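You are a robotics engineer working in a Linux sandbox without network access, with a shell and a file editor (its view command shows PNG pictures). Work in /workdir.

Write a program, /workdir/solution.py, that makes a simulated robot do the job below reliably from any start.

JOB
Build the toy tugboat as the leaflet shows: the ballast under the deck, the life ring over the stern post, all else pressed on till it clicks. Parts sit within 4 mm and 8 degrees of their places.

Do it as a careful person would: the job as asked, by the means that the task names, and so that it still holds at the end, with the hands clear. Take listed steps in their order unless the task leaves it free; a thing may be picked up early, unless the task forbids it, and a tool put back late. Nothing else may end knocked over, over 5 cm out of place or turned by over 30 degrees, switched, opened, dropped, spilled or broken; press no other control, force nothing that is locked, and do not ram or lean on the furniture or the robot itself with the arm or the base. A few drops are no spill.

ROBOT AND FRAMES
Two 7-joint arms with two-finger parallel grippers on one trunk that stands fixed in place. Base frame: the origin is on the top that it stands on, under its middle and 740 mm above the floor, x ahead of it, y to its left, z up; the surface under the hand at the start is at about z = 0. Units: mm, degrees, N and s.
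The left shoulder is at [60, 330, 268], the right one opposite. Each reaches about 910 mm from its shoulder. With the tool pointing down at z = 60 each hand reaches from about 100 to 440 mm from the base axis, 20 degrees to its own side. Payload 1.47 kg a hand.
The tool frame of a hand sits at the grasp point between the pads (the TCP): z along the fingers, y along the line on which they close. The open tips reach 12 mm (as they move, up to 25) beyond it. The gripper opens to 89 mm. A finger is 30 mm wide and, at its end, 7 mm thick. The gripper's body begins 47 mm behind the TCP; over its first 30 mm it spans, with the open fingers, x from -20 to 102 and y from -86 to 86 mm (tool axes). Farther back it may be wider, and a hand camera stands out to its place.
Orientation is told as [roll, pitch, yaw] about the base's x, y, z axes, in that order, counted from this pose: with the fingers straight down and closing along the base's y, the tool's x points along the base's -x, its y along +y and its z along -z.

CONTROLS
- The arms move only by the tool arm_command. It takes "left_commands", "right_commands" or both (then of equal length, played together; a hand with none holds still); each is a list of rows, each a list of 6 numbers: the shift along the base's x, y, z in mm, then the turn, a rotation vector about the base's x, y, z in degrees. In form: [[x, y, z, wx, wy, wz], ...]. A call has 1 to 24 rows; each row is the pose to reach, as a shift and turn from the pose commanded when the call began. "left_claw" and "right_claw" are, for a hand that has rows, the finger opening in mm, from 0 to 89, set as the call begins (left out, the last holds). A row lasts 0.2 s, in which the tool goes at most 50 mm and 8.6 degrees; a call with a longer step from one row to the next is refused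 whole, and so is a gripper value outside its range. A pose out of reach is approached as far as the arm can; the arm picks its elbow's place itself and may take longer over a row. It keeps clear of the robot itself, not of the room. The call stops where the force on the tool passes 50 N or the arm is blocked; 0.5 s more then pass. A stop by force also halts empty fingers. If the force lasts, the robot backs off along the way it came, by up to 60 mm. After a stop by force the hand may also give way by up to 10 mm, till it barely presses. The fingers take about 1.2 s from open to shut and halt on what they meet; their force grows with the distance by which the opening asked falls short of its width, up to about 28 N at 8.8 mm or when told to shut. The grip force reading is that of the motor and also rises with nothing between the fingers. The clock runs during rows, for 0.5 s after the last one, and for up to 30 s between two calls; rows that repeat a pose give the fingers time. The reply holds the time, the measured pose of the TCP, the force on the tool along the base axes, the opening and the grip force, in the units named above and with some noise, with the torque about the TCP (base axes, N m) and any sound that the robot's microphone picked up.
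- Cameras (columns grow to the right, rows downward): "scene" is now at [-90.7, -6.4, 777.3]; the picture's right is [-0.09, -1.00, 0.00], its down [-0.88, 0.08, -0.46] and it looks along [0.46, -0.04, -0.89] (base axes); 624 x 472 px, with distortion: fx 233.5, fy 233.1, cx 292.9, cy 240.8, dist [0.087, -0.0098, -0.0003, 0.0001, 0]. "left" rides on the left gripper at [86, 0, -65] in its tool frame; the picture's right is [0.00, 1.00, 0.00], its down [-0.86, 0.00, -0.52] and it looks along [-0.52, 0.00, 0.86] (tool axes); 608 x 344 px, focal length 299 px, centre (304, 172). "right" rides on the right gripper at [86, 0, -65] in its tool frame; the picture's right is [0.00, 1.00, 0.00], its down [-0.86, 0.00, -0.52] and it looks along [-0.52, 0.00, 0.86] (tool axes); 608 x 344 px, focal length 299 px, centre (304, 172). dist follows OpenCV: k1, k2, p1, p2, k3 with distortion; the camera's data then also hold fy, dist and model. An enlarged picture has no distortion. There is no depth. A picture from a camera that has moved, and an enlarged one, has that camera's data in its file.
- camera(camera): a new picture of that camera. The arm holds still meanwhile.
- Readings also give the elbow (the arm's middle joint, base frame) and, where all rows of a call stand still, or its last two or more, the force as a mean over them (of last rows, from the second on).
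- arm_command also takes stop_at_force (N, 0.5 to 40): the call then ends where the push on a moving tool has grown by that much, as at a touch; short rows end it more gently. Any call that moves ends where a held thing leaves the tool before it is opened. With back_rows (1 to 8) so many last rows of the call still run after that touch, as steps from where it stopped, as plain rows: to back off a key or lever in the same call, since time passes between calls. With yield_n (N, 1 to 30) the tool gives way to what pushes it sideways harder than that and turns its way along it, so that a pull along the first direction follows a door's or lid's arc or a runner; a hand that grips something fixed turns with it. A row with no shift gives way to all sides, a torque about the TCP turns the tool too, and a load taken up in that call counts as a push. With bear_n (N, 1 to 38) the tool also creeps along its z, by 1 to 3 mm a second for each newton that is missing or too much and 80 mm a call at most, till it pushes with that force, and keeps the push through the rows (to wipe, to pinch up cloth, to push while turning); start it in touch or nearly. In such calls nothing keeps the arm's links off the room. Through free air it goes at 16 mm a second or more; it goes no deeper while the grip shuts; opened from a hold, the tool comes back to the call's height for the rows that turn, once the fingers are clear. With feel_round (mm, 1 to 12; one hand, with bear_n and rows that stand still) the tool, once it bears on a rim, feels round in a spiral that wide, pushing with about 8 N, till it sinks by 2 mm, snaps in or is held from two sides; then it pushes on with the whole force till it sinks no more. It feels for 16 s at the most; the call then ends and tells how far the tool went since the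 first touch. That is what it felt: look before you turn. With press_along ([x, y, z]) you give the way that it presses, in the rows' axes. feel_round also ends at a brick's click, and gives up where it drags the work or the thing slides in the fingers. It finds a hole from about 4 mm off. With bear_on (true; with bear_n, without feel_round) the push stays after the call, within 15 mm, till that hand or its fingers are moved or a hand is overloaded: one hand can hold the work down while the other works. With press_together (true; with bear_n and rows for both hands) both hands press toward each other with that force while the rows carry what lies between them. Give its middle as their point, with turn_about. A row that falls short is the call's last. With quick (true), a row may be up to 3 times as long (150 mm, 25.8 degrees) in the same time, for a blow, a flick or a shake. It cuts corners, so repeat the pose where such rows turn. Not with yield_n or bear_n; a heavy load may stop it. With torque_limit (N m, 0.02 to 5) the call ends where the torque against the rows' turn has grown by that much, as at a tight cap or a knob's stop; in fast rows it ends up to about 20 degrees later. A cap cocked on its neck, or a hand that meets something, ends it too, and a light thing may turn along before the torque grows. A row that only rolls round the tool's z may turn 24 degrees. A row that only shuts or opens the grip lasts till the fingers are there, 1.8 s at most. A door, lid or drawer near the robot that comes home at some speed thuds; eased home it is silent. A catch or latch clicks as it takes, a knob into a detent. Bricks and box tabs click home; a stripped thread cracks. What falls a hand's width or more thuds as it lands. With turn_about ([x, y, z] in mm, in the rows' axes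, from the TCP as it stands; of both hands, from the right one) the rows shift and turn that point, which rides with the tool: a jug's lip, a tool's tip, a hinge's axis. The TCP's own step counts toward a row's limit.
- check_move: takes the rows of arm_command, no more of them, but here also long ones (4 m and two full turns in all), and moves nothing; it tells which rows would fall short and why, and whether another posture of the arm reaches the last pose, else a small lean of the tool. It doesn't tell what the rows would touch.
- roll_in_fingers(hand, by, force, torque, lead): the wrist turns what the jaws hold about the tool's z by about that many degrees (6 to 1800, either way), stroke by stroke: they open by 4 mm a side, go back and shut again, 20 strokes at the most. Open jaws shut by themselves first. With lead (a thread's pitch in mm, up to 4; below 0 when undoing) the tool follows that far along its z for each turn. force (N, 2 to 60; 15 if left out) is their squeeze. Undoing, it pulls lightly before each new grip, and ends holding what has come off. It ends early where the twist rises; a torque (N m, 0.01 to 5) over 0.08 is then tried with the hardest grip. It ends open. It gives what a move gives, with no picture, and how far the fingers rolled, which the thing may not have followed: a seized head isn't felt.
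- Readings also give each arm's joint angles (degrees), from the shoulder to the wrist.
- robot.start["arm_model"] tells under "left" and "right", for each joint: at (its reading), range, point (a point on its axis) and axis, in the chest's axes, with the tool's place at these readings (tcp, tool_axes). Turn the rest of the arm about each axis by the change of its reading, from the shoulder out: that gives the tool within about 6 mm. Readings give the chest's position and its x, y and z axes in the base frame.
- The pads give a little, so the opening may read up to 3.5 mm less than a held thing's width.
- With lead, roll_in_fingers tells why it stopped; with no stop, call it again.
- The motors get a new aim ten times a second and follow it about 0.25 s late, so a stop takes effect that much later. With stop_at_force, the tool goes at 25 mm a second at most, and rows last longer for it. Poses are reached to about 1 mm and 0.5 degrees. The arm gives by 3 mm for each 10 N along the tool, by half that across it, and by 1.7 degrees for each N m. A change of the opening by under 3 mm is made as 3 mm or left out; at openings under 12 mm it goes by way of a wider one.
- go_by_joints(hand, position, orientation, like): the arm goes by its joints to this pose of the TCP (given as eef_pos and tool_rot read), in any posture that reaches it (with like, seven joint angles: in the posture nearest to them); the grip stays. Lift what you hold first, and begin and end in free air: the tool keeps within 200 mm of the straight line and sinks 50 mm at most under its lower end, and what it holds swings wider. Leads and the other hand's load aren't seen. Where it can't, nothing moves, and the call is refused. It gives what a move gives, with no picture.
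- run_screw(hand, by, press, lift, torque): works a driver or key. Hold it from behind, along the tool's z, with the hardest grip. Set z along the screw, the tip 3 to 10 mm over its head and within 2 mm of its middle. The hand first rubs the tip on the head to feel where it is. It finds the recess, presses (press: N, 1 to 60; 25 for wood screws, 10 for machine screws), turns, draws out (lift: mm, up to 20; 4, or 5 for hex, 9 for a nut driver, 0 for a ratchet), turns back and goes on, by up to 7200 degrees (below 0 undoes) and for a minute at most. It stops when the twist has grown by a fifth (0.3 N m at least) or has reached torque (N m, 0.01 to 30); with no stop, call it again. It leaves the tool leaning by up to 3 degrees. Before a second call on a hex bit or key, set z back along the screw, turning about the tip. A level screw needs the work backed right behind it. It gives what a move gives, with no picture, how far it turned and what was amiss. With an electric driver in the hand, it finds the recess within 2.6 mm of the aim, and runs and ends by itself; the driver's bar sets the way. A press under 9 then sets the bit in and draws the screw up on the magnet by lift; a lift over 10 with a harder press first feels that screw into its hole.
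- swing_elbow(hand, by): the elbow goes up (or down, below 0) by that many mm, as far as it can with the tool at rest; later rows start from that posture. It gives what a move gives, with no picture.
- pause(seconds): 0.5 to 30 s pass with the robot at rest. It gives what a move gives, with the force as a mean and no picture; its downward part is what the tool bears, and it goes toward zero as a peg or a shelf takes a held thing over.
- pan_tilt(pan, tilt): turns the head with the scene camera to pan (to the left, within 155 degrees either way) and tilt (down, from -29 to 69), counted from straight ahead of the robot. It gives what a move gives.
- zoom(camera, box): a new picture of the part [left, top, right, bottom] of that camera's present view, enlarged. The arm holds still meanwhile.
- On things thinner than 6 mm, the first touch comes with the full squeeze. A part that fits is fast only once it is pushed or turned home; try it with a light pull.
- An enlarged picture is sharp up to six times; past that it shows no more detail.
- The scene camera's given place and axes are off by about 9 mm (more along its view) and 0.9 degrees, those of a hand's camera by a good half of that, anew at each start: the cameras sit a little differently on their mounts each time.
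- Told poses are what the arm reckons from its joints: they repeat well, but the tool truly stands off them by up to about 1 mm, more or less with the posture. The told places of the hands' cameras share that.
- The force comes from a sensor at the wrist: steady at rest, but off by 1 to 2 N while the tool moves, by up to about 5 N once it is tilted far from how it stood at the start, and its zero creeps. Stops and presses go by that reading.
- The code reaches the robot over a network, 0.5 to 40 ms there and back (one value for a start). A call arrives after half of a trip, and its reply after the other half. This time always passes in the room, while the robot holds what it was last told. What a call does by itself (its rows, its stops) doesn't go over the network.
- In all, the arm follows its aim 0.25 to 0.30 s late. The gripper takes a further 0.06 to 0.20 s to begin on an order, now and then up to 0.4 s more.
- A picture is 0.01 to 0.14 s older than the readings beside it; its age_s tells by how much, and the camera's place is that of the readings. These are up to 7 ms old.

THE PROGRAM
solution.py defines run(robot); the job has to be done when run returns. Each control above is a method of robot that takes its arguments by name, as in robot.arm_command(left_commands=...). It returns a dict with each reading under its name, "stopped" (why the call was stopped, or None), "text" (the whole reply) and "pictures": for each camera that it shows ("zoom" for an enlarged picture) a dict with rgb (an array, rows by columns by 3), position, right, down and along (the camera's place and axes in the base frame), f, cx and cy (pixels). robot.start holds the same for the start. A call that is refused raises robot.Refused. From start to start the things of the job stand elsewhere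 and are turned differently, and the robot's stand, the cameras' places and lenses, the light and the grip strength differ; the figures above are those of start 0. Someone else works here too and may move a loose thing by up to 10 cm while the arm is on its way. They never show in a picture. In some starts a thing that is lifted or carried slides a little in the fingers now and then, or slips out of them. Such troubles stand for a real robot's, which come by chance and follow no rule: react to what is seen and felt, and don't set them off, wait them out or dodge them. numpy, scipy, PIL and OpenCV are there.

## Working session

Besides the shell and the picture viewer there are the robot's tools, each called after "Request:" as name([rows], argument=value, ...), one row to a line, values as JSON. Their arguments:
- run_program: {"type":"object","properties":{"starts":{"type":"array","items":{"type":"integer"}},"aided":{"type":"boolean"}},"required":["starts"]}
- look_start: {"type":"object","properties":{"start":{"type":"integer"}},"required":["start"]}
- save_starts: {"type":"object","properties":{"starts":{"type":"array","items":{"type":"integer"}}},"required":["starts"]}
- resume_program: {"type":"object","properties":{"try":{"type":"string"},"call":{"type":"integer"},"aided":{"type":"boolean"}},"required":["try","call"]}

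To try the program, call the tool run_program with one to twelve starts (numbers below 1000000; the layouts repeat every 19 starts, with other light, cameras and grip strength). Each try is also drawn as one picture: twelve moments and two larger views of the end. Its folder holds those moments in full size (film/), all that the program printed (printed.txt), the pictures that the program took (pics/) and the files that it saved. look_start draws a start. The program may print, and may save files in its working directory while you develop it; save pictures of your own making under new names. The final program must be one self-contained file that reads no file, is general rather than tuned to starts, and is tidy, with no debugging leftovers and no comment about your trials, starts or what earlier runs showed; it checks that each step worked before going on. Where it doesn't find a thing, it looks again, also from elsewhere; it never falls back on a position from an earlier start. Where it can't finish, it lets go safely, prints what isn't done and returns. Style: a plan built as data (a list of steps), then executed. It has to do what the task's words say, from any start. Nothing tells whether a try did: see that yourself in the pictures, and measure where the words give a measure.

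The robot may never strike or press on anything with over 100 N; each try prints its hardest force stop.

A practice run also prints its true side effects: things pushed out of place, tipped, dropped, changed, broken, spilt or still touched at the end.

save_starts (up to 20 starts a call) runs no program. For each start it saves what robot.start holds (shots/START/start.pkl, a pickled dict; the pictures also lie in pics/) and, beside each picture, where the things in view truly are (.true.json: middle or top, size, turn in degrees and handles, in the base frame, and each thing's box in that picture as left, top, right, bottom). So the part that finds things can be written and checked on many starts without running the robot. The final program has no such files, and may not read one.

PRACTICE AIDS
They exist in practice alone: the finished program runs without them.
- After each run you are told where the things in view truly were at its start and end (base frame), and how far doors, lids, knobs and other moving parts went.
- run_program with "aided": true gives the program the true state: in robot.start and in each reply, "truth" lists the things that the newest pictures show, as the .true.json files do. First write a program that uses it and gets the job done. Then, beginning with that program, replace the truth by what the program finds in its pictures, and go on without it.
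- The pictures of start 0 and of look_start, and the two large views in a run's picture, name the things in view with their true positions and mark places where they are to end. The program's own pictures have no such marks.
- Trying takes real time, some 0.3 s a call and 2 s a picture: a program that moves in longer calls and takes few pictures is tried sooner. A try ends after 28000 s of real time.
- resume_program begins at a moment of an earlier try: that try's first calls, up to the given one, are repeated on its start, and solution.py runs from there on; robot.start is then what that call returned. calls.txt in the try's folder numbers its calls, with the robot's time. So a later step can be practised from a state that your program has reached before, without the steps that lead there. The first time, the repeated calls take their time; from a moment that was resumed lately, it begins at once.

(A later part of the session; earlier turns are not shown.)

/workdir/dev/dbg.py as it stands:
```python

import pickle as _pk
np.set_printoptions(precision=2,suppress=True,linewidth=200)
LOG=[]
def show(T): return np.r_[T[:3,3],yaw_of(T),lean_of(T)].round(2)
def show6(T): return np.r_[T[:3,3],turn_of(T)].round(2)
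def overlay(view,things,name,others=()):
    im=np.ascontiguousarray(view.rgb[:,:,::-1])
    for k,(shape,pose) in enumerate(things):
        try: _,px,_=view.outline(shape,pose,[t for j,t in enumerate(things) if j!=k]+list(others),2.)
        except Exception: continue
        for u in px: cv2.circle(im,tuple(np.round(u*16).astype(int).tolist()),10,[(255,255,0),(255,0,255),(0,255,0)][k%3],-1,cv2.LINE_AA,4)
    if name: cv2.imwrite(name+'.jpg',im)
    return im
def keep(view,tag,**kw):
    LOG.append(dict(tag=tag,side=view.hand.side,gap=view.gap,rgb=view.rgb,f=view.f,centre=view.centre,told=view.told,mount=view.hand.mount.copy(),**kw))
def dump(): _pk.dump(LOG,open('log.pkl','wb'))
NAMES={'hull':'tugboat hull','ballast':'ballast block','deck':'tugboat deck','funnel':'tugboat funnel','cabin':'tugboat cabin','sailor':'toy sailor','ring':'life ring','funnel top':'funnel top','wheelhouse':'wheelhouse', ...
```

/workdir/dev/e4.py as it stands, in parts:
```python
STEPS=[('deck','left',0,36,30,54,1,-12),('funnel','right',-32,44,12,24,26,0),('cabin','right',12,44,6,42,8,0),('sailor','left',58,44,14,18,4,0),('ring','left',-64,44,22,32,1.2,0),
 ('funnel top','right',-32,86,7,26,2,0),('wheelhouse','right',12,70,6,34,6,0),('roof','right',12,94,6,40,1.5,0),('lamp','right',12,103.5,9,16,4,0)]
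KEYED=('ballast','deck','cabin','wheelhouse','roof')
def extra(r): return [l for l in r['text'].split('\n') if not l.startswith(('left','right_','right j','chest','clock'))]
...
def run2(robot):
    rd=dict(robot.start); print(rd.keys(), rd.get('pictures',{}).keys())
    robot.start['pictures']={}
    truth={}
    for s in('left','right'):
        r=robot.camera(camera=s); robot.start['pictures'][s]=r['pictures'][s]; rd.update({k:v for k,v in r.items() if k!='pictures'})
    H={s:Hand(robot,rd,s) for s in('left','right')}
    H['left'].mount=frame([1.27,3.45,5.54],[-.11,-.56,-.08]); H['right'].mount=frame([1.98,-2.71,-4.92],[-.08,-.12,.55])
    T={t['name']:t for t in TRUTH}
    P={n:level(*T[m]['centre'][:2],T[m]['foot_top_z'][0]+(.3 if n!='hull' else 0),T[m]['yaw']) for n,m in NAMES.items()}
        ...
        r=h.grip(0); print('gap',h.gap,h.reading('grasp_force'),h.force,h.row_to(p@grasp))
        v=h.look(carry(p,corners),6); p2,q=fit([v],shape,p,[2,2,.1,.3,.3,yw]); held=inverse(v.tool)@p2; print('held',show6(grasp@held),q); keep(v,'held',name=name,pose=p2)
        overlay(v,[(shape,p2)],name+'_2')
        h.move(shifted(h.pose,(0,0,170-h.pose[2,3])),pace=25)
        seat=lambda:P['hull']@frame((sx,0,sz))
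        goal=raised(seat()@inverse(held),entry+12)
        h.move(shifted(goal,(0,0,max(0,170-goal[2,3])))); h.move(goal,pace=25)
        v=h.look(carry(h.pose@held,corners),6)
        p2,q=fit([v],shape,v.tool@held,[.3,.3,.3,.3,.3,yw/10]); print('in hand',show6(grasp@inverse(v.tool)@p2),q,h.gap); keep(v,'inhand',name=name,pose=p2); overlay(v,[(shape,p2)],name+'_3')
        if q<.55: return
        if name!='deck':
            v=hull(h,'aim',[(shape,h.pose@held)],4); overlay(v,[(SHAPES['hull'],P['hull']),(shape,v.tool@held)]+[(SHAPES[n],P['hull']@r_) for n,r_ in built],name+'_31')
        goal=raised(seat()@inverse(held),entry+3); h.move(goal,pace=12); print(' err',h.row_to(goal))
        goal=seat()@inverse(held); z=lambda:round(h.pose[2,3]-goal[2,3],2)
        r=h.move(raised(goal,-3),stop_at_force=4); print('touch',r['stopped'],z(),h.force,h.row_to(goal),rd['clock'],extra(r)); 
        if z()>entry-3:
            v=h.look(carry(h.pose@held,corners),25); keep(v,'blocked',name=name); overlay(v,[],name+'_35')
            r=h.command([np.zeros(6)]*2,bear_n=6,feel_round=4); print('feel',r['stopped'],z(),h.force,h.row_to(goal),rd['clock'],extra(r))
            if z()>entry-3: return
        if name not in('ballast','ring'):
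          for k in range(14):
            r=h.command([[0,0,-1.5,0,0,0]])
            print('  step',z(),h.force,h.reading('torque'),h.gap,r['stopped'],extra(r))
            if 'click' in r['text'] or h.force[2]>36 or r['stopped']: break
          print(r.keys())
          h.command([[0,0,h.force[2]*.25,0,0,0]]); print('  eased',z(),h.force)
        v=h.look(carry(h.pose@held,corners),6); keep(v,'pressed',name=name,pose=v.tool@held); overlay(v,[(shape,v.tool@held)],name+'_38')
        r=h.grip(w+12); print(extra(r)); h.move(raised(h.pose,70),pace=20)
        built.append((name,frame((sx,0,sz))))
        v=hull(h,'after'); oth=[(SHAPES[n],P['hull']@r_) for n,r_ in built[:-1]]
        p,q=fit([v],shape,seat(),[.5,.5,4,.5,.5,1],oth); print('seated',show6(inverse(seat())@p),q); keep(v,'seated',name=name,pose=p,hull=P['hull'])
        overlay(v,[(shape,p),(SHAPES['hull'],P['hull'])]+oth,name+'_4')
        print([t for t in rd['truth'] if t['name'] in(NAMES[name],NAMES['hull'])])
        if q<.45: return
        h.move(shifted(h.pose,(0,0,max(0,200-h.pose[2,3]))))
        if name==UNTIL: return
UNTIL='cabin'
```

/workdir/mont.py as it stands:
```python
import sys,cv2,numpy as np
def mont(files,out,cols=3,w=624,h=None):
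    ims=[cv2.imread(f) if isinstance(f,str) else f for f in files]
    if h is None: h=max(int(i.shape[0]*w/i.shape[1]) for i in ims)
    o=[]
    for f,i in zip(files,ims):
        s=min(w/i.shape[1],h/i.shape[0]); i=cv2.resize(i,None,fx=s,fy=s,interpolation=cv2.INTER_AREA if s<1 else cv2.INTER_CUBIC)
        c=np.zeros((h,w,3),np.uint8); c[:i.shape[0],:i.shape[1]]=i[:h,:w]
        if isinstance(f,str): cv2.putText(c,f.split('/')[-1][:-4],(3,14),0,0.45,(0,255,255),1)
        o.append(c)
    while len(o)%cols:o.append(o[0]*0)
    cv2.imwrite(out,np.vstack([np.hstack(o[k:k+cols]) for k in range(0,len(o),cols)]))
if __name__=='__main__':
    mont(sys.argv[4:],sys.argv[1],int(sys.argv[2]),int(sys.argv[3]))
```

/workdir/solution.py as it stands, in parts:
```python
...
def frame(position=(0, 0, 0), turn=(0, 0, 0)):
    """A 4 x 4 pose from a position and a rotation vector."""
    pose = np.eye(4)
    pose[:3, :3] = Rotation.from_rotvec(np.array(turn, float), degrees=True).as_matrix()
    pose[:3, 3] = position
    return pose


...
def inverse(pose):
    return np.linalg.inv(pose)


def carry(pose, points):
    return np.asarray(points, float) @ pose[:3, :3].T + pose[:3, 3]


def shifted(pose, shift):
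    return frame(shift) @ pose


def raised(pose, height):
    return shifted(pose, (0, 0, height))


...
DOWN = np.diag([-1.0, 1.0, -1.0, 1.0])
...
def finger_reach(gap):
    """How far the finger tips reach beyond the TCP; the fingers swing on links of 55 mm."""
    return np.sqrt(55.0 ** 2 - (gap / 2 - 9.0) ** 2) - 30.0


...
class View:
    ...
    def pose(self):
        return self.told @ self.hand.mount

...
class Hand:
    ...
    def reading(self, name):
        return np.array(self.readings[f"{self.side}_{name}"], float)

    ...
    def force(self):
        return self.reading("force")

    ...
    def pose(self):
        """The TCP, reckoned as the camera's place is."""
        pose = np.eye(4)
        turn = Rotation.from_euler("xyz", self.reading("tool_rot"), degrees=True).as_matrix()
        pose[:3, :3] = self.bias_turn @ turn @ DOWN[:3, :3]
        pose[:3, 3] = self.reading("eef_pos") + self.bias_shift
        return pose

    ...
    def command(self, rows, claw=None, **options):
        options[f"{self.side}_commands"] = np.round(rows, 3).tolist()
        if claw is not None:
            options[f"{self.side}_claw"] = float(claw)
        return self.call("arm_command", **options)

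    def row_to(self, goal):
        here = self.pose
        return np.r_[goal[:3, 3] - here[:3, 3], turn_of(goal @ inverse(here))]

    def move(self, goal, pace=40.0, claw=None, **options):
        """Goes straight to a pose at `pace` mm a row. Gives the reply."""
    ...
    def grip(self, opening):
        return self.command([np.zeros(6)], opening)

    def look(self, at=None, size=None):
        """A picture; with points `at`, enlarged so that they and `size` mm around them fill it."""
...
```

Request:
resume_program(try="007_start1", call=42, aided=true)

```text
start 1: the program ran to its end; ended at 177 s after 108 calls; force stops 0; side effects: none; picture: runs/009_start1/film.png
truly, at the start (base frame, mm): tugboat hull middle [384.0, 196.0, 33.0], turned -94.0 degrees; ballast block middle [626.0, 474.0, 13.0], turned -135.0 degrees; life ring middle [572.0, 420.0, 9.0], turned -135.0 degrees; tugboat deck middle [637.0, 372.0, 15.0], turned -135.0 degrees; tugboat cabin middle [283.0, 4.0, 20.0], turned -137.0 degrees; wheelhouse middle [229.0, -46.0, 19.0], turned -137.0 degrees; wheelhouse roof middle [176.0, -95.0, 13.0], turned -137.0 degrees; roof lamp middle [121.0, -34.0, 15.0], turned -137.0 degrees; tugboat funnel middle [227.0, 64.0, 29.0], turned -137.0 degrees; funnel top middle [174.0, 15.0, 11.0], turned -137.0 degrees; toy sailor middle [529.0, 377.0, 22.0], turned -135.0 degrees; tugboat leaflet middle [593.0, 62.0, 133.0], turned -134.0 degrees; deck tray middle [610.0, 398.0, 6.0], turned -135.0 degrees; cabin tray middle [203.0, -16.0, 6.0], turned -137.0 degrees
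truly, at the end (base frame, mm): tugboat hull middle [391.0, 202.0, 33.0], turned -95.0 degrees; ballast block middle [391.0, 205.0, 25.0], turned -95.0 degrees; life ring middle [572.0, 420.0, 9.0], turned -135.0 degrees; tugboat deck middle [392.0, 205.0, 47.0], turned -95.0 degrees; tugboat cabin middle [391.0, 192.0, 62.0], turned -95.0 degrees; wheelhouse middle [229.0, -46.0, 19.0], turned -137.0 degrees; wheelhouse roof middle [176.0, -95.0, 13.0], turned -137.0 degrees; roof lamp middle [121.0, -34.0, 15.0], turned -137.0 degrees; tugboat funnel middle [394.0, 236.0, 70.0], turned -95.0 degrees; funnel top middle [174.0, 15.0, 11.0], turned -137.0 degrees; toy sailor middle [529.0, 377.0, 22.0], turned -135.0 degrees; tugboat leaflet middle [593.0, 62.0, 133.0], turned -134.0 degrees; cabin tray middle [203.0, -16.0, 6.0], turned -137.0 degrees; deck tray middle [610.0, 398.0, 6.0], turned -135.0 degrees
   0.08] 0.8387096774193549
down None [-0.28 -0.   -0.48 -0.04  0.38  0.29] [ 0.3 -0.1  0.1]
gap 42.2 27.4 [ 0.3 -0.1  0.1] [-0.28  0.1  -0.48  0.04  0.44  0.29]
held [ 0.34  0.17 -0.45 -0.09  0.17  0.18] 0.768
in hand [ 0.5   0.17 -0.83 -0.05 -0.35  0.  ] 0.7338709677419355 42.2
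aim hull [391.01 201.79  -0.4  -94.91   0.17] 0.99 1.0
 err [-0.15  0.31  0.44 -0.02  0.19  0.12]
touch stopped in row 1 (right hand): the force on the tool changed by as much as was asked; the commanded pose now lies on the row's line, as far along as the tool got 2.96 [ 1.  -0.1  0.8] [ 0.45  0.21 -2.96 -0.16 -0.3  -0.38] 160.3 ["stopped in row 1 (right hand): the force on the tool changed by as much as was asked; the commanded pose now lies on the row's line, as far along as the tool got"]
  step 2.86 [ 0.1 -0.5  3.6] [-0.02  0.04 -0.01] 42.2 None []
  step 2.86 [-0.9 -2.   5.6] [0.01 0.   0.  ] 42.2 None []
  step 2.86 [-0.9 -1.5  6.6] [ 0.04  0.   -0.01] 42.2 None []
  step 2.76 [-1.3 -2.5  9.8] [-0.04  0.    0.  ] 42.2 None []
  step 2.76 [-1.6 -3.5 11.5] [-0.02  0.04  0.  ] 42.2 None []
  step 2.46 [-2.3 -4.  14.1] [-0.08  0.05 -0.01] 42.2 None []
  step 2.36 [-2.8 -4.3 15.9] [-0.07  0.06  0.  ] 42.2 None []
  step 2.36 [-4. -5. 19.] [-0.07  0.07 -0.01] 42.2 None []
  step 2.36 [-3.3 -5.  20.1] [-0.15  0.08  0.  ] 42.2 None []
  step 2.36 [-4.1 -6.3 23.6] [-0.16  0.13  0.  ] 42.2 None []
  step 2.36 [-4.3 -5.7 24.6] [-0.17  0.14 -0.02] 42.2 None []
  step 2.36 [-5.5 -6.9 27.5] [-0.19  0.16 -0.01] 42.2 None []
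  step 2.36 [-5.6 -7.1 29. ] [-0.21  0.2   0.  ] 42.2 None []
  step 2.26 [-6.5 -7.4 31.4] [-0.17  0.25  0.01] 42.2 None []
dict_keys(['stopped', 'text', 'clock', 'left_eef_pos', 'left_tool_rot', 'left_force', 'left_torque', 'left_finger_gap', 'left_grasp_force', 'left_joint angles', 'left_elbow', 'right_eef_pos', 'right_tool_rot', 'right_force', 'right_torque', 'right_finger_gap', 'right_grasp_force', 'right_joint angles', 'right_elbow', "right joints allow a turn about the tool's z of", 'chest position', 'chest axes', 'truth', 'pictures'])
  eased 2.36 [-1.5 -1.3 18.6]
[]
after hull [393.41 204.49   0.05 -95.06   0.2 ] 0.91 0.98
seated [-0.07  0.03  2.13 -0.04 -0.11 -0.13] 0.9074889867841409
[{'name': 'tugboat hull', 'centre': [391.0, 202.0, 33.0], 'size': [196.0, 84.0, 66.0], 'yaw': -95.0, 'tilt': 0, 'foot_top_z': [0.0, 66.0]}, {'name': 'tugboat cabin', 'centre': [391.0, 192.0, 62.0], 'size': [48.0, 42.0, 32.0], 'yaw': -95.0, 'tilt': 0, 'foot_top_z': [46.0, 78.0]}]
```

```bash
cd /workdir; ls runs
```

```text
002_start1
003_start2
004_start1
005_start0
006_start1
007_start1
008_start1
009_start1
```

```bash
cd /workdir; cut -c1-230 runs/009_start1/printed.txt | grep -v dict_keys; R=runs/009_start1; python3 mont.py pics/a.png 3 500 $R/deck_0.jpg $R/deck_2.jpg $R/deck_3.jpg $R/deck_38.jpg $R/deck_4.jpg $R/funnel_2.jpg $R/funnel_31.jpg $R/funnel_38.jpg $R/funnel_4.jpg $R/cabin_31.jpg $R/cabin_38.jpg $R/cabin_4.jpg
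```

```text
===== deck 60.5
before hull [380.91 197.33  -0.01 -94.26   0.18] 0.91 1.0
pick [ 637.   372.     4.3 -135.     0. ] [ 635.29  371.3     4.3  -135.      0.  ] 0.8348611792196023 [ 635.66  371.27    4.06 -135.1     0.04] 0.91792656587473
down None [-0.09 -0.31 -0.44  0.13  0.02 -0.17] [-0.1  0.1  0. ]
gap 54.0 26.9 [0.2 0.1 0.2] [ 0.01 -0.01 -0.44  0.13  0.02  0.13]
held [-0.04  0.38 -0.16  0.    0.07 -0.07] 0.9295039164490861
in hand [-0.15  0.34 -2.74 -0.17  1.36 -0.13] 0.8190954773869347 54.0
 err [ 0.93  0.26 -0.28 -0.36  0.06  0.14]
touch stopped in row 1 (left hand): the force on the tool changed by as much as was asked; the commanded pose now lies on the row's line, as far along as the tool got 6.08 [ 0.2 -0.4  0.8] [-1.57 -0.24 -6.08 -0.06  0.04  0.04] 78.
  step 5.38 [0.3 0.3 2.8] [-0.22  0.02  0.01] 54.0 None []
  step 5.08 [-0.7  1.4  5.6] [-0.44  0.1  -0.04] 54.0 None []
  step 3.88 [-1.   1.8  7.4] [-0.49  0.02 -0.02] 54.0 None []
  step 3.48 [-2.   0.5  9.3] [-0.49  0.03 -0.05] 54.0 None []
  step 3.08 [-3.1  1.8 12.4] [-0.36  0.08 -0.07] 54.0 None []
  step 3.08 [-2.2  1.9 15.9] [-0.3   0.22 -0.06] 54.0 None []
  step 2.98 [-2.5  3.  18. ] [-0.2   0.15 -0.04] 54.0 None []
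  step 2.98 [-4.4  3.3 22.1] [-0.15  0.21 -0.07] 54.0 None []
  step 1.88 [-6.4  4.4 26. ] [-0.11  0.19 -0.05] 54.0 None ['heard: snap']
  step 1.78 [-7.3  4.8 28.9] [-0.04  0.24 -0.02] 54.0 None []
  step 0.58 [-8.   5.  31.6] [ 0.07  0.32 -0.03] 54.0 None []
  step -0.32 [-6.4  5.2 31.3] [ 0.06  0.31 -0.04] 54.0 None []
  step -1.02 [-9.1  6.9 35.9] [-0.01  0.33 -0.05] 54.0 None []
  step -1.12 [-8.7  7.1 38.1] [-0.04  0.39 -0.06] 54.0 None []
  eased -1.02 [ 2.9 -0.9  8.8]
[]
after hull [385.64 196.63   0.08 -94.38   0.14] 0.91 0.99
seated [ 0.07  0.02  0.02  0.02 -0.39 -0.03] 0.8768898488120951
[{'name': 'tugboat hull', 'centre': [386.0, 195.0, 33.0], 'size': [196.0, 84.0, 66.0], 'yaw': -94.0, 'tilt': 0, 'foot_top_z': [0.0, 66.0]}, {'name': 'tugboat deck', 'centre': [386.0, 198.0, 47.0], 'size': [162.0, 54.0, 21.0], 'yaw
===== funnel 94.4
pick [ 227.    64.     4.3 -137.     0. ] [ 228.66   64.54    4.3  -137.      0.  ] 0.8697823771921427 [ 228.52   64.82    4.23 -137.      0.22] 0.9931972789115646
down None [ 0.17  0.41 -0.41  0.16  0.03 -0.03] [ 0.   0.1 -0.1]
gap 24.1 27.6 [0.2 0.1 0. ] [ 0.27  0.41 -0.41  0.16  0.03 -0.03]
held [-0.72  0.05 -0.59 -0.05 -0.35 -0.06] 0.9264705882352942
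in hand [-0.46  0.05 -0.87 -0.   -0.49 -0.06] 0.9191176470588235 24.1
aim hull [387.21 197.71  -0.05 -94.75   0.11] 0.91 0.97
 err [0.87 0.1  1.21 0.1  0.01 0.16]
touch stopped in row 1 (right hand): the force on the tool changed by as much as was asked; the commanded pose now lies on the row's line, as far along as the tool got 10.29 [ 0.1  0.2 -0.3] [ -0.23  -0.2  -10.29   0.1    0.01   0
feel None 2.56 [-0.1 -2.1  5.5] [-0.88 -0.64 -2.56 -0.19  0.23  0.66] 129.2 ['the right tool went since the first touch: [0.5, 0.3, 0.0]']
  step 2.56 [-1.3 -2.5  8.4] [-0.18  0.11 -0.01] 24.1 None []
  step 2.56 [-1.1 -3.5  9.7] [-0.2   0.07 -0.01] 24.1 None []
  step 2.36 [-1.2 -2.9 12. ] [-0.19  0.07 -0.01] 24.1 None []
  step 2.36 [-1.5 -3.3 13.4] [-0.23  0.13  0.  ] 24.1 None []
  step 2.26 [-2.5 -4.6 16.2] [-0.23  0.16  0.  ] 24.1 None []
  step 2.06 [-2.7 -5.  17.4] [-0.23  0.15 -0.01] 24.1 None []
  step 2.06 [-3.3 -5.1 20.1] [-0.23  0.17 -0.01] 24.1 None []
  step 1.96 [-3.8 -5.7 21.4] [-0.24  0.18 -0.01] 24.1 None []
  step 2.06 [-3.8 -5.6 22.5] [-0.26  0.19 -0.01] 24.1 None []
  step 1.86 [-4.3 -5.6 25. ] [-0.24  0.19 -0.01] 24.1 None []
  step 1.66 [-3.3 -5.4 25.6] [-0.22  0.17  0.  ] 24.1 None []
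  step 0.56 [-3.1 -6.1 26.6] [-0.1   0.19  0.  ] 24.1 None ['heard: snap']
  step 0.56 [-4.1 -6.6 28.9] [-0.16  0.24 -0.01] 24.1 None []
  step 0.46 [-4.6 -7.4 30.5] [-0.17  0.25  0.  ] 24.1 None []
  eased 0.56 [-1.1 -2.5 19.8]
[]
after hull [390.66 202.03   0.28 -94.84   0.09] 0.77 0.98
seated [ 0.08 -0.05  1.62  0.13 -0.77 -0.75] 0.9591836734693877
[{'name': 'tugboat hull', 'centre': [389.0, 199.0, 33.0], 'size': [196.0, 84.0, 66.0], 'yaw': -94.0, 'tilt': 0, 'foot_top_z': [0.0, 66.0]}, {'name': 'tugboat funnel', 'centre': [392.0, 233.0, 70.0], 'size': [24.0, 24.0, 49.0], 'ya
===== cabin 145.9
pick [ 283.     4.     4.3 -137.     0. ] [ 284.82    5.65    4.3  -137.      0.  ] 0.6865420227564872 [ 284.55    5.23    4.07 -137.55    0.08] 0.8387096774193549
down None [-0.28 -0.   -0.48 -0.04  0.38  0.29] [ 0.3 -0.1  0.1]
gap 42.2 27.4 [ 0.3 -0.1  0.1] [-0.28  0.1  -0.48  0.04  0.44  0.29]
held [ 0.34  0.17 -0.45 -0.09  0.17  0.18] 0.768
in hand [ 0.5   0.17 -0.83 -0.05 -0.35  0.  ] 0.7338709677419355 42.2
aim hull [391.01 201.79  -0.4  -94.91   0.17] 0.99 1.0
 err [-0.15  0.31  0.44 -0.02  0.19  0.12]
touch stopped in row 1 (right hand): the force on the tool changed by as much as was asked; the commanded pose now lies on the row's line, as far along as the tool got 2.96 [ 1.  -0.1  0.8] [ 0.45  0.21 -2.96 -0.16 -0.3  -0.38] 16
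  step 2.86 [ 0.1 -0.5  3.6] [-0.02  0.04 -0.01] 42.2 None []
  step 2.86 [-0.9 -2.   5.6] [0.01 0.   0.  ] 42.2 None []
  step 2.86 [-0.9 -1.5  6.6] [ 0.04  0.   -0.01] 42.2 None []
  step 2.76 [-1.3 -2.5  9.8] [-0.04  0.    0.  ] 42.2 None []
  step 2.76 [-1.6 -3.5 11.5] [-0.02  0.04  0.  ] 42.2 None []
  step 2.46 [-2.3 -4.  14.1] [-0.08  0.05 -0.01] 42.2 None []
  step 2.36 [-2.8 -4.3 15.9] [-0.07  0.06  0.  ] 42.2 None []
  step 2.36 [-4. -5. 19.] [-0.07  0.07 -0.01] 42.2 None []
  step 2.36 [-3.3 -5.  20.1] [-0.15  0.08  0.  ] 42.2 None []
  step 2.36 [-4.1 -6.3 23.6] [-0.16  0.13  0.  ] 42.2 None []
  step 2.36 [-4.3 -5.7 24.6] [-0.17  0.14 -0.02] 42.2 None []
  step 2.36 [-5.5 -6.9 27.5] [-0.19  0.16 -0.01] 42.2 None []
  step 2.36 [-5.6 -7.1 29. ] [-0.21  0.2   0.  ] 42.2 None []
  step 2.26 [-6.5 -7.4 31.4] [-0.17  0.25  0.01] 42.2 None []
  eased 2.36 [-1.5 -1.3 18.6]
[]
after hull [393.41 204.49   0.05 -95.06   0.2 ] 0.91 0.98
seated [-0.07  0.03  2.13 -0.04 -0.11 -0.13] 0.9074889867841409
[{'name': 'tugboat hull', 'centre': [391.0, 202.0, 33.0], 'size': [196.0, 84.0, 66.0], 'yaw': -95.0, 'tilt': 0, 'foot_top_z': [0.0, 66.0]}, {'name': 'tugboat cabin', 'centre': [391.0, 192.0, 62.0], 'size': [48.0, 42.0, 32.0], 'yaw
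```

View /workdir/pics/a.png

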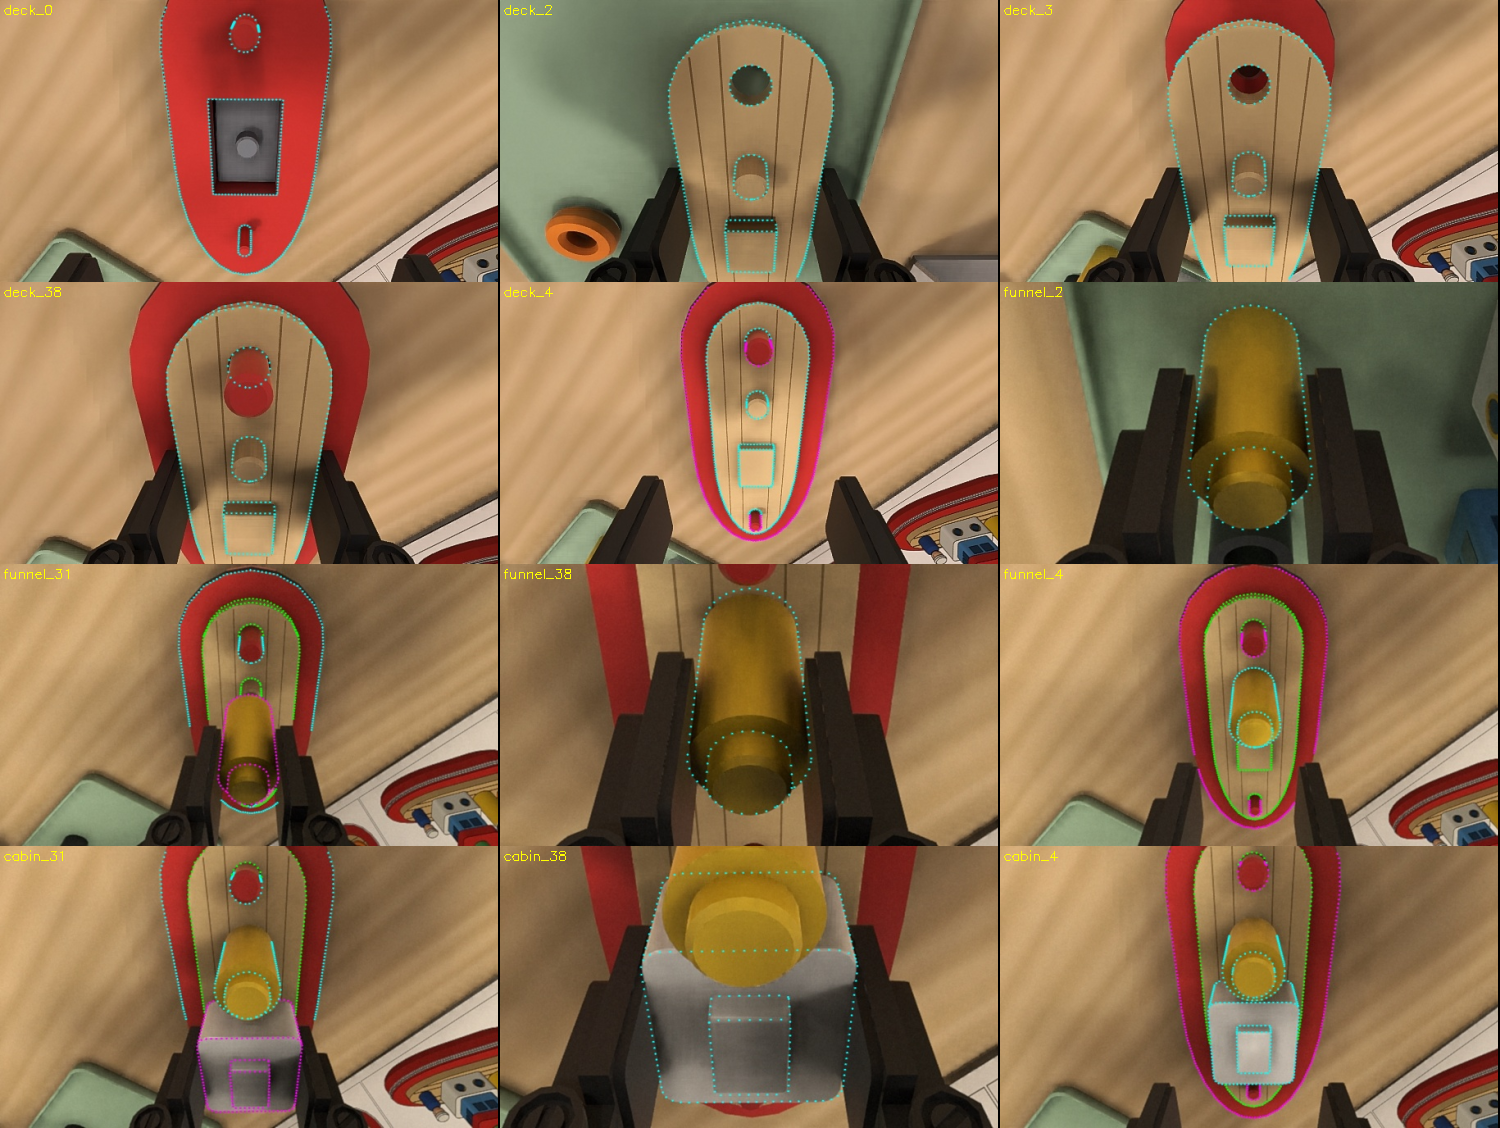

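```bash
cd /workdir; grep "^\[{" runs/009_start1/printed.txt; python3 - <<'EOF'
s=open('dev/e4.py').read()
a=s.index("        r=h.move(raised(goal,-3),stop_at_force=4)"); b=s.index("        v=h.look(carry(h.pose@held,corners),6); keep(v,'pressed'")
s=s[:a]+'''        def rep(tag,r): print('  ',tag,z(),h.force,h.reading('torque'),h.gap,h.row_to(goal),rd['clock'],extra(r)); return 'snap' in r['text']
        still=lambda n:[np.zeros(6)]*n
        snap=False
        if name=='cabin':
            snap=rep('feel',h.command(still(2),bear_n=38,feel_round=3))
        else:
            snap=rep('touch',h.move(raised(goal,-3),stop_at_force=8))
            if z()>5.5 and name!='deck' or z()>8:
                v=h.look(carry(h.pose@held,corners),25); keep(v,'blocked',name=name); overlay(v,[],name+'_35')
                snap|=rep('feel',h.command(still(2),bear_n=8,feel_round=4))
                if z()>entry-1: return
            if name=='deck': snap|=rep('bear',h.command(still(8),bear_n=30))
            if name in('funnel','wheelhouse'): snap|=rep('bear+yield',h.command(still(8),bear_n=30,yield_n=2))
            if name in('sailor','roof'): snap|=rep('stop',h.command([[0,0,-25,0,0,0]],stop_at_force=25))
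            if name in('funnel top','lamp'):
                for f in (12,18,24,30):
                    snap|=rep('bear%d'%f,h.command(still(4),bear_n=f))
                    if snap: break
        snap|=rep('ease',h.command(still(4),bear_n=1))
'''+s[b:]
a=s.index("        r=h.grip(w+12)"); b=s.index("        built.append")
s=s[:a]+'''        rep('open',h.grip(w+10))
        if not snap and name!='ring':
            goal=seat()@frame((12 if name=='deck' else 0,0,(14 if name=='deck' else top)+finger_reach(0)))@DOWN
            h.move(shifted(h.pose,(0,0,goal[2,3]+8-h.pose[2,3])),pace=20); h.grip(0); h.move(raised(goal,6))
            rep('top touch',h.move(raised(goal,-4),stop_at_force=5))
            for f in (20,26,32,38):
                snap|=rep('top%d'%f,h.command(still(4),bear_n=f))
                if snap: break
            for k in range(4):
                if not snap and h.force[2]<45: snap|=rep('more',h.command([[0,0,-1.5,0,0,0]]))
            rep('ease',h.command(still(4),bear_n=1))
        h.move(raised(h.pose,70),pace=20,claw=w+10)
'''+s[b:]
s=s.replace("UNTIL='cabin'","UNTIL='lamp'").replace("print(rd.keys(), rd.get('pictures',{}).keys())","")
s=s.replace("v=h.look(carry(h.pose@held,corners),6); keep(v,'pressed',name=name,pose=v.tool@held); overlay(v,[(shape,v.tool@held)],name+'_38')","pass")
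s=s.replace("if q<.55: return","if q<.3: return").replace("if q<.45: return","")
s=s.replace("('funnel top','right',-32,86,7","('funnel top','right',-32,87.5,7").replace("12,70,6","12,71,6").replace("12,94,6","12,95.5,6").replace("103.5","105.5")
s=s.replace("[.3,.3,.3,.3,.3,yw/10]); print('in hand'","[.3,.3,.3,.3,.3,yw/10]); held=inverse(v.tool)@p2 if name=='deck' else held; print('in hand'")
open('dev/e5.py','w').write(s)
EOF
cat src/[1-4]*.py dev/dbg.py dev/truth1.py dev/e5.py > solution.py; python3 -c "import ast;ast.parse(open('solution.py').read())"
```

```text
[{'name': 'tugboat hull', 'centre': [386.0, 195.0, 33.0], 'size': [196.0, 84.0, 66.0], 'yaw': -94.0, 'tilt': 0, 'foot_top_z': [0.0, 66.0]}, {'name': 'tugboat deck', 'centre': [386.0, 198.0, 47.0], 'size': [162.0, 54.0, 21.0], 'yaw': -94.0, 'tilt': 0, 'foot_top_z': [36.0, 57.0]}]
[{'name': 'tugboat hull', 'centre': [389.0, 199.0, 33.0], 'size': [196.0, 84.0, 66.0], 'yaw': -94.0, 'tilt': 0, 'foot_top_z': [0.0, 66.0]}, {'name': 'tugboat funnel', 'centre': [392.0, 233.0, 70.0], 'size': [24.0, 24.0, 49.0], 'yaw': -95.0, 'tilt': 0, 'foot_top_z': [45.0, 94.0]}]
[{'name': 'tugboat hull', 'centre': [391.0, 202.0, 33.0], 'size': [196.0, 84.0, 66.0], 'yaw': -95.0, 'tilt': 0, 'foot_top_z': [0.0, 66.0]}, {'name': 'tugboat cabin', 'centre': [391.0, 192.0, 62.0], 'size': [48.0, 42.0, 32.0], 'yaw': -95.0, 'tilt': 0, 'foot_top_z': [46.0, 78.0]}]
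```

Request:
resume_program(try="007_start1", call=42, aided=true)

```text
start 1: the program ran to its end; ended at 296 s after 197 calls; force stops 0; side effects: none; picture: runs/010_start1/film.png
truly, at the start (base frame, mm): tugboat hull middle [384.0, 196.0, 33.0], turned -94.0 degrees; ballast block middle [626.0, 474.0, 13.0], turned -135.0 degrees; life ring middle [572.0, 420.0, 9.0], turned -135.0 degrees; tugboat deck middle [637.0, 372.0, 15.0], turned -135.0 degrees; tugboat cabin middle [283.0, 4.0, 20.0], turned -137.0 degrees; wheelhouse middle [229.0, -46.0, 19.0], turned -137.0 degrees; wheelhouse roof middle [176.0, -95.0, 13.0], turned -137.0 degrees; roof lamp middle [121.0, -34.0, 15.0], turned -137.0 degrees; tugboat funnel middle [227.0, 64.0, 29.0], turned -137.0 degrees; funnel top middle [174.0, 15.0, 11.0], turned -137.0 degrees; toy sailor middle [529.0, 377.0, 22.0], turned -135.0 degrees; tugboat leaflet middle [593.0, 62.0, 133.0], turned -134.0 degrees; deck tray middle [610.0, 398.0, 6.0], turned -135.0 degrees; cabin tray middle [203.0, -16.0, 6.0], turned -137.0 degrees
truly, at the end (base frame, mm): tugboat hull middle [388.0, 185.0, 33.0], turned -97.0 degrees; ballast block middle [389.0, 188.0, 25.0], turned -97.0 degrees; life ring middle [396.0, 251.0, 50.0], turned -97.0 degrees; tugboat deck middle [389.0, 188.0, 47.0], turned -97.0 degrees; tugboat cabin middle [387.0, 175.0, 61.0], turned -97.0 degrees; wheelhouse middle [387.0, 175.0, 86.0], turned -97.0 degrees; wheelhouse roof middle [387.0, 175.0, 104.0], turned -97.0 degrees; roof lamp middle [387.0, 175.0, 116.0], turned -98.0 degrees; tugboat funnel middle [392.0, 219.0, 70.0], turned -108.0 degrees; funnel top middle [392.0, 219.0, 94.0],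 turned -97.0 degrees; toy sailor middle [381.0, 129.0, 63.0], turned -97.0 degrees; tugboat leaflet middle [593.0, 62.0, 133.0], turned -134.0 degrees; cabin tray middle [203.0, -16.0, 6.0], turned -137.0 degrees; deck tray middle [610.0, 398.0, 6.0], turned -135.0 degrees
 pose now lies on the row's line, as far along as the tool got"]
   ease 0.02 [-0.2 -0.9  0.5] [-0.03  0.04 -0.01] 40.0 [-2.2  -2.54 -0.02 -0.3   0.27 -0.04] 267.9 []
   open -0.08 [0.1 0.3 0. ] [-0.04  0.01 -0.01] 49.6 [-2.2  -2.64  0.08 -0.3   0.27 -0.04] 268.9 []
after hull [390.69 189.49   0.38 -97.86   0.31] 0.96 1.0
seated [ 0.13 -0.12 -1.21  0.05 -0.3   0.08] 0.9017341040462428
[{'name': 'tugboat hull', 'centre': [388.0, 187.0, 33.0], 'size': [196.0, 84.0, 66.0], 'yaw': -97.0, 'tilt': 0, 'foot_top_z': [0.0, 66.0]}, {'name': 'wheelhouse roof', 'centre': [387.0, 177.0, 104.0], 'size': [44.0, 40.0, 18.0], 'yaw': -97.0, 'tilt': 0, 'foot_top_z': [95.0, 113.0]}]
===== lamp 271.4
pick [ 121.   -34.     4.3 -137.     0. ] [ 123.78  -33.37    4.3  -137.      0.  ] 0.8016469895553033 [ 123.44  -33.22    4.28 -137.      0.03] 1.0
down None [ 0.41  0.04 -0.1   0.14 -0.26  0.24] [0.6 0.4 0. ]
gap 15.9 27.5 [0.3 0.  0.2] [ 0.51  0.24  0.2   0.14 -0.26 -0.26]
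held [-0.75  0.11 -0.43  0.15  0.18 -0.26] 0.7432432432432432
in hand [ 0.22  0.05  0.23  0.22  0.3  -0.26] 0.8243243243243243 15.9
aim hull [390.59 189.44   0.09 -97.87   0.42] 0.99 1.0
 err [-0.1  -0.42  0.36 -0.04 -0.13 -0.15]
   touch -0.16 [ 0.2 -0.4  1.8] [ 0.    0.02 -0.01] 15.9 [-0.2   0.28  0.16 -0.14 -0.12 -0.05] 286.1 ["stopped in row 1 (right hand): the force on the tool changed by as much as was asked; the commanded pose now lies on the row's line, as far along as the tool got"]
   bear12 -0.36 [-1.5 -2.1 11.4] [-0.07  0.06 -0.01] 15.9 [-0.6  -0.12  0.36 -0.53  0.03 -0.05] 287.4 []
   bear18 -0.56 [-3.5 -4.5 17.9] [-0.16  0.15 -0.01] 15.9 [-0.9  -0.52  0.56 -0.53  0.04  0.05] 288.8 []
   bear24 -1.06 [-3.3 -3.7 22.8] [-0.1   0.08  0.  ] 15.9 [-1.9  -1.62  1.06 -0.91  0.19  0.05] 290.2 []
   bear30 -3.76 [-4.8 -5.7 28.1] [-0.1   0.17 -0.01] 15.5 [-2.2  -1.92  3.76 -1.01  0.2   0.05] 291.6 ['heard: snap']
   ease -3.56 [1.2 1.3 2.4] [ 0.16 -0.02 -0.02] 15.5 [-0.1  -0.42  3.56 -0.63  0.05  0.05] 293.0 []
   open -3.96 [-1.  -0.2  2.4] [-0.04  0.06  0.  ] 25.5 [ 0.3   0.78  3.96 -0.03 -0.03  0.05] 294.1 []
after hull [390.51 187.72   0.56 -97.62   0.35] 0.98 0.99
seated [-0.57 -0.04 -0.6   0.01 -0.15 -0.04] 0.9166666666666666
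[{'name': 'tugboat hull', 'centre': [388.0, 185.0, 33.0], 'size': [196.0, 84.0, 66.0], 'yaw': -97.0, 'tilt': 0, 'foot_top_z': [0.0, 66.0]}, {'name': 'roof lamp', 'centre': [387.0, 175.0, 116.0], 'size': [16.0, 16.0, 22.0], 'yaw': -98.0, 'tilt': 0, 'foot_top_z': [105.0, 127.0]}]
```

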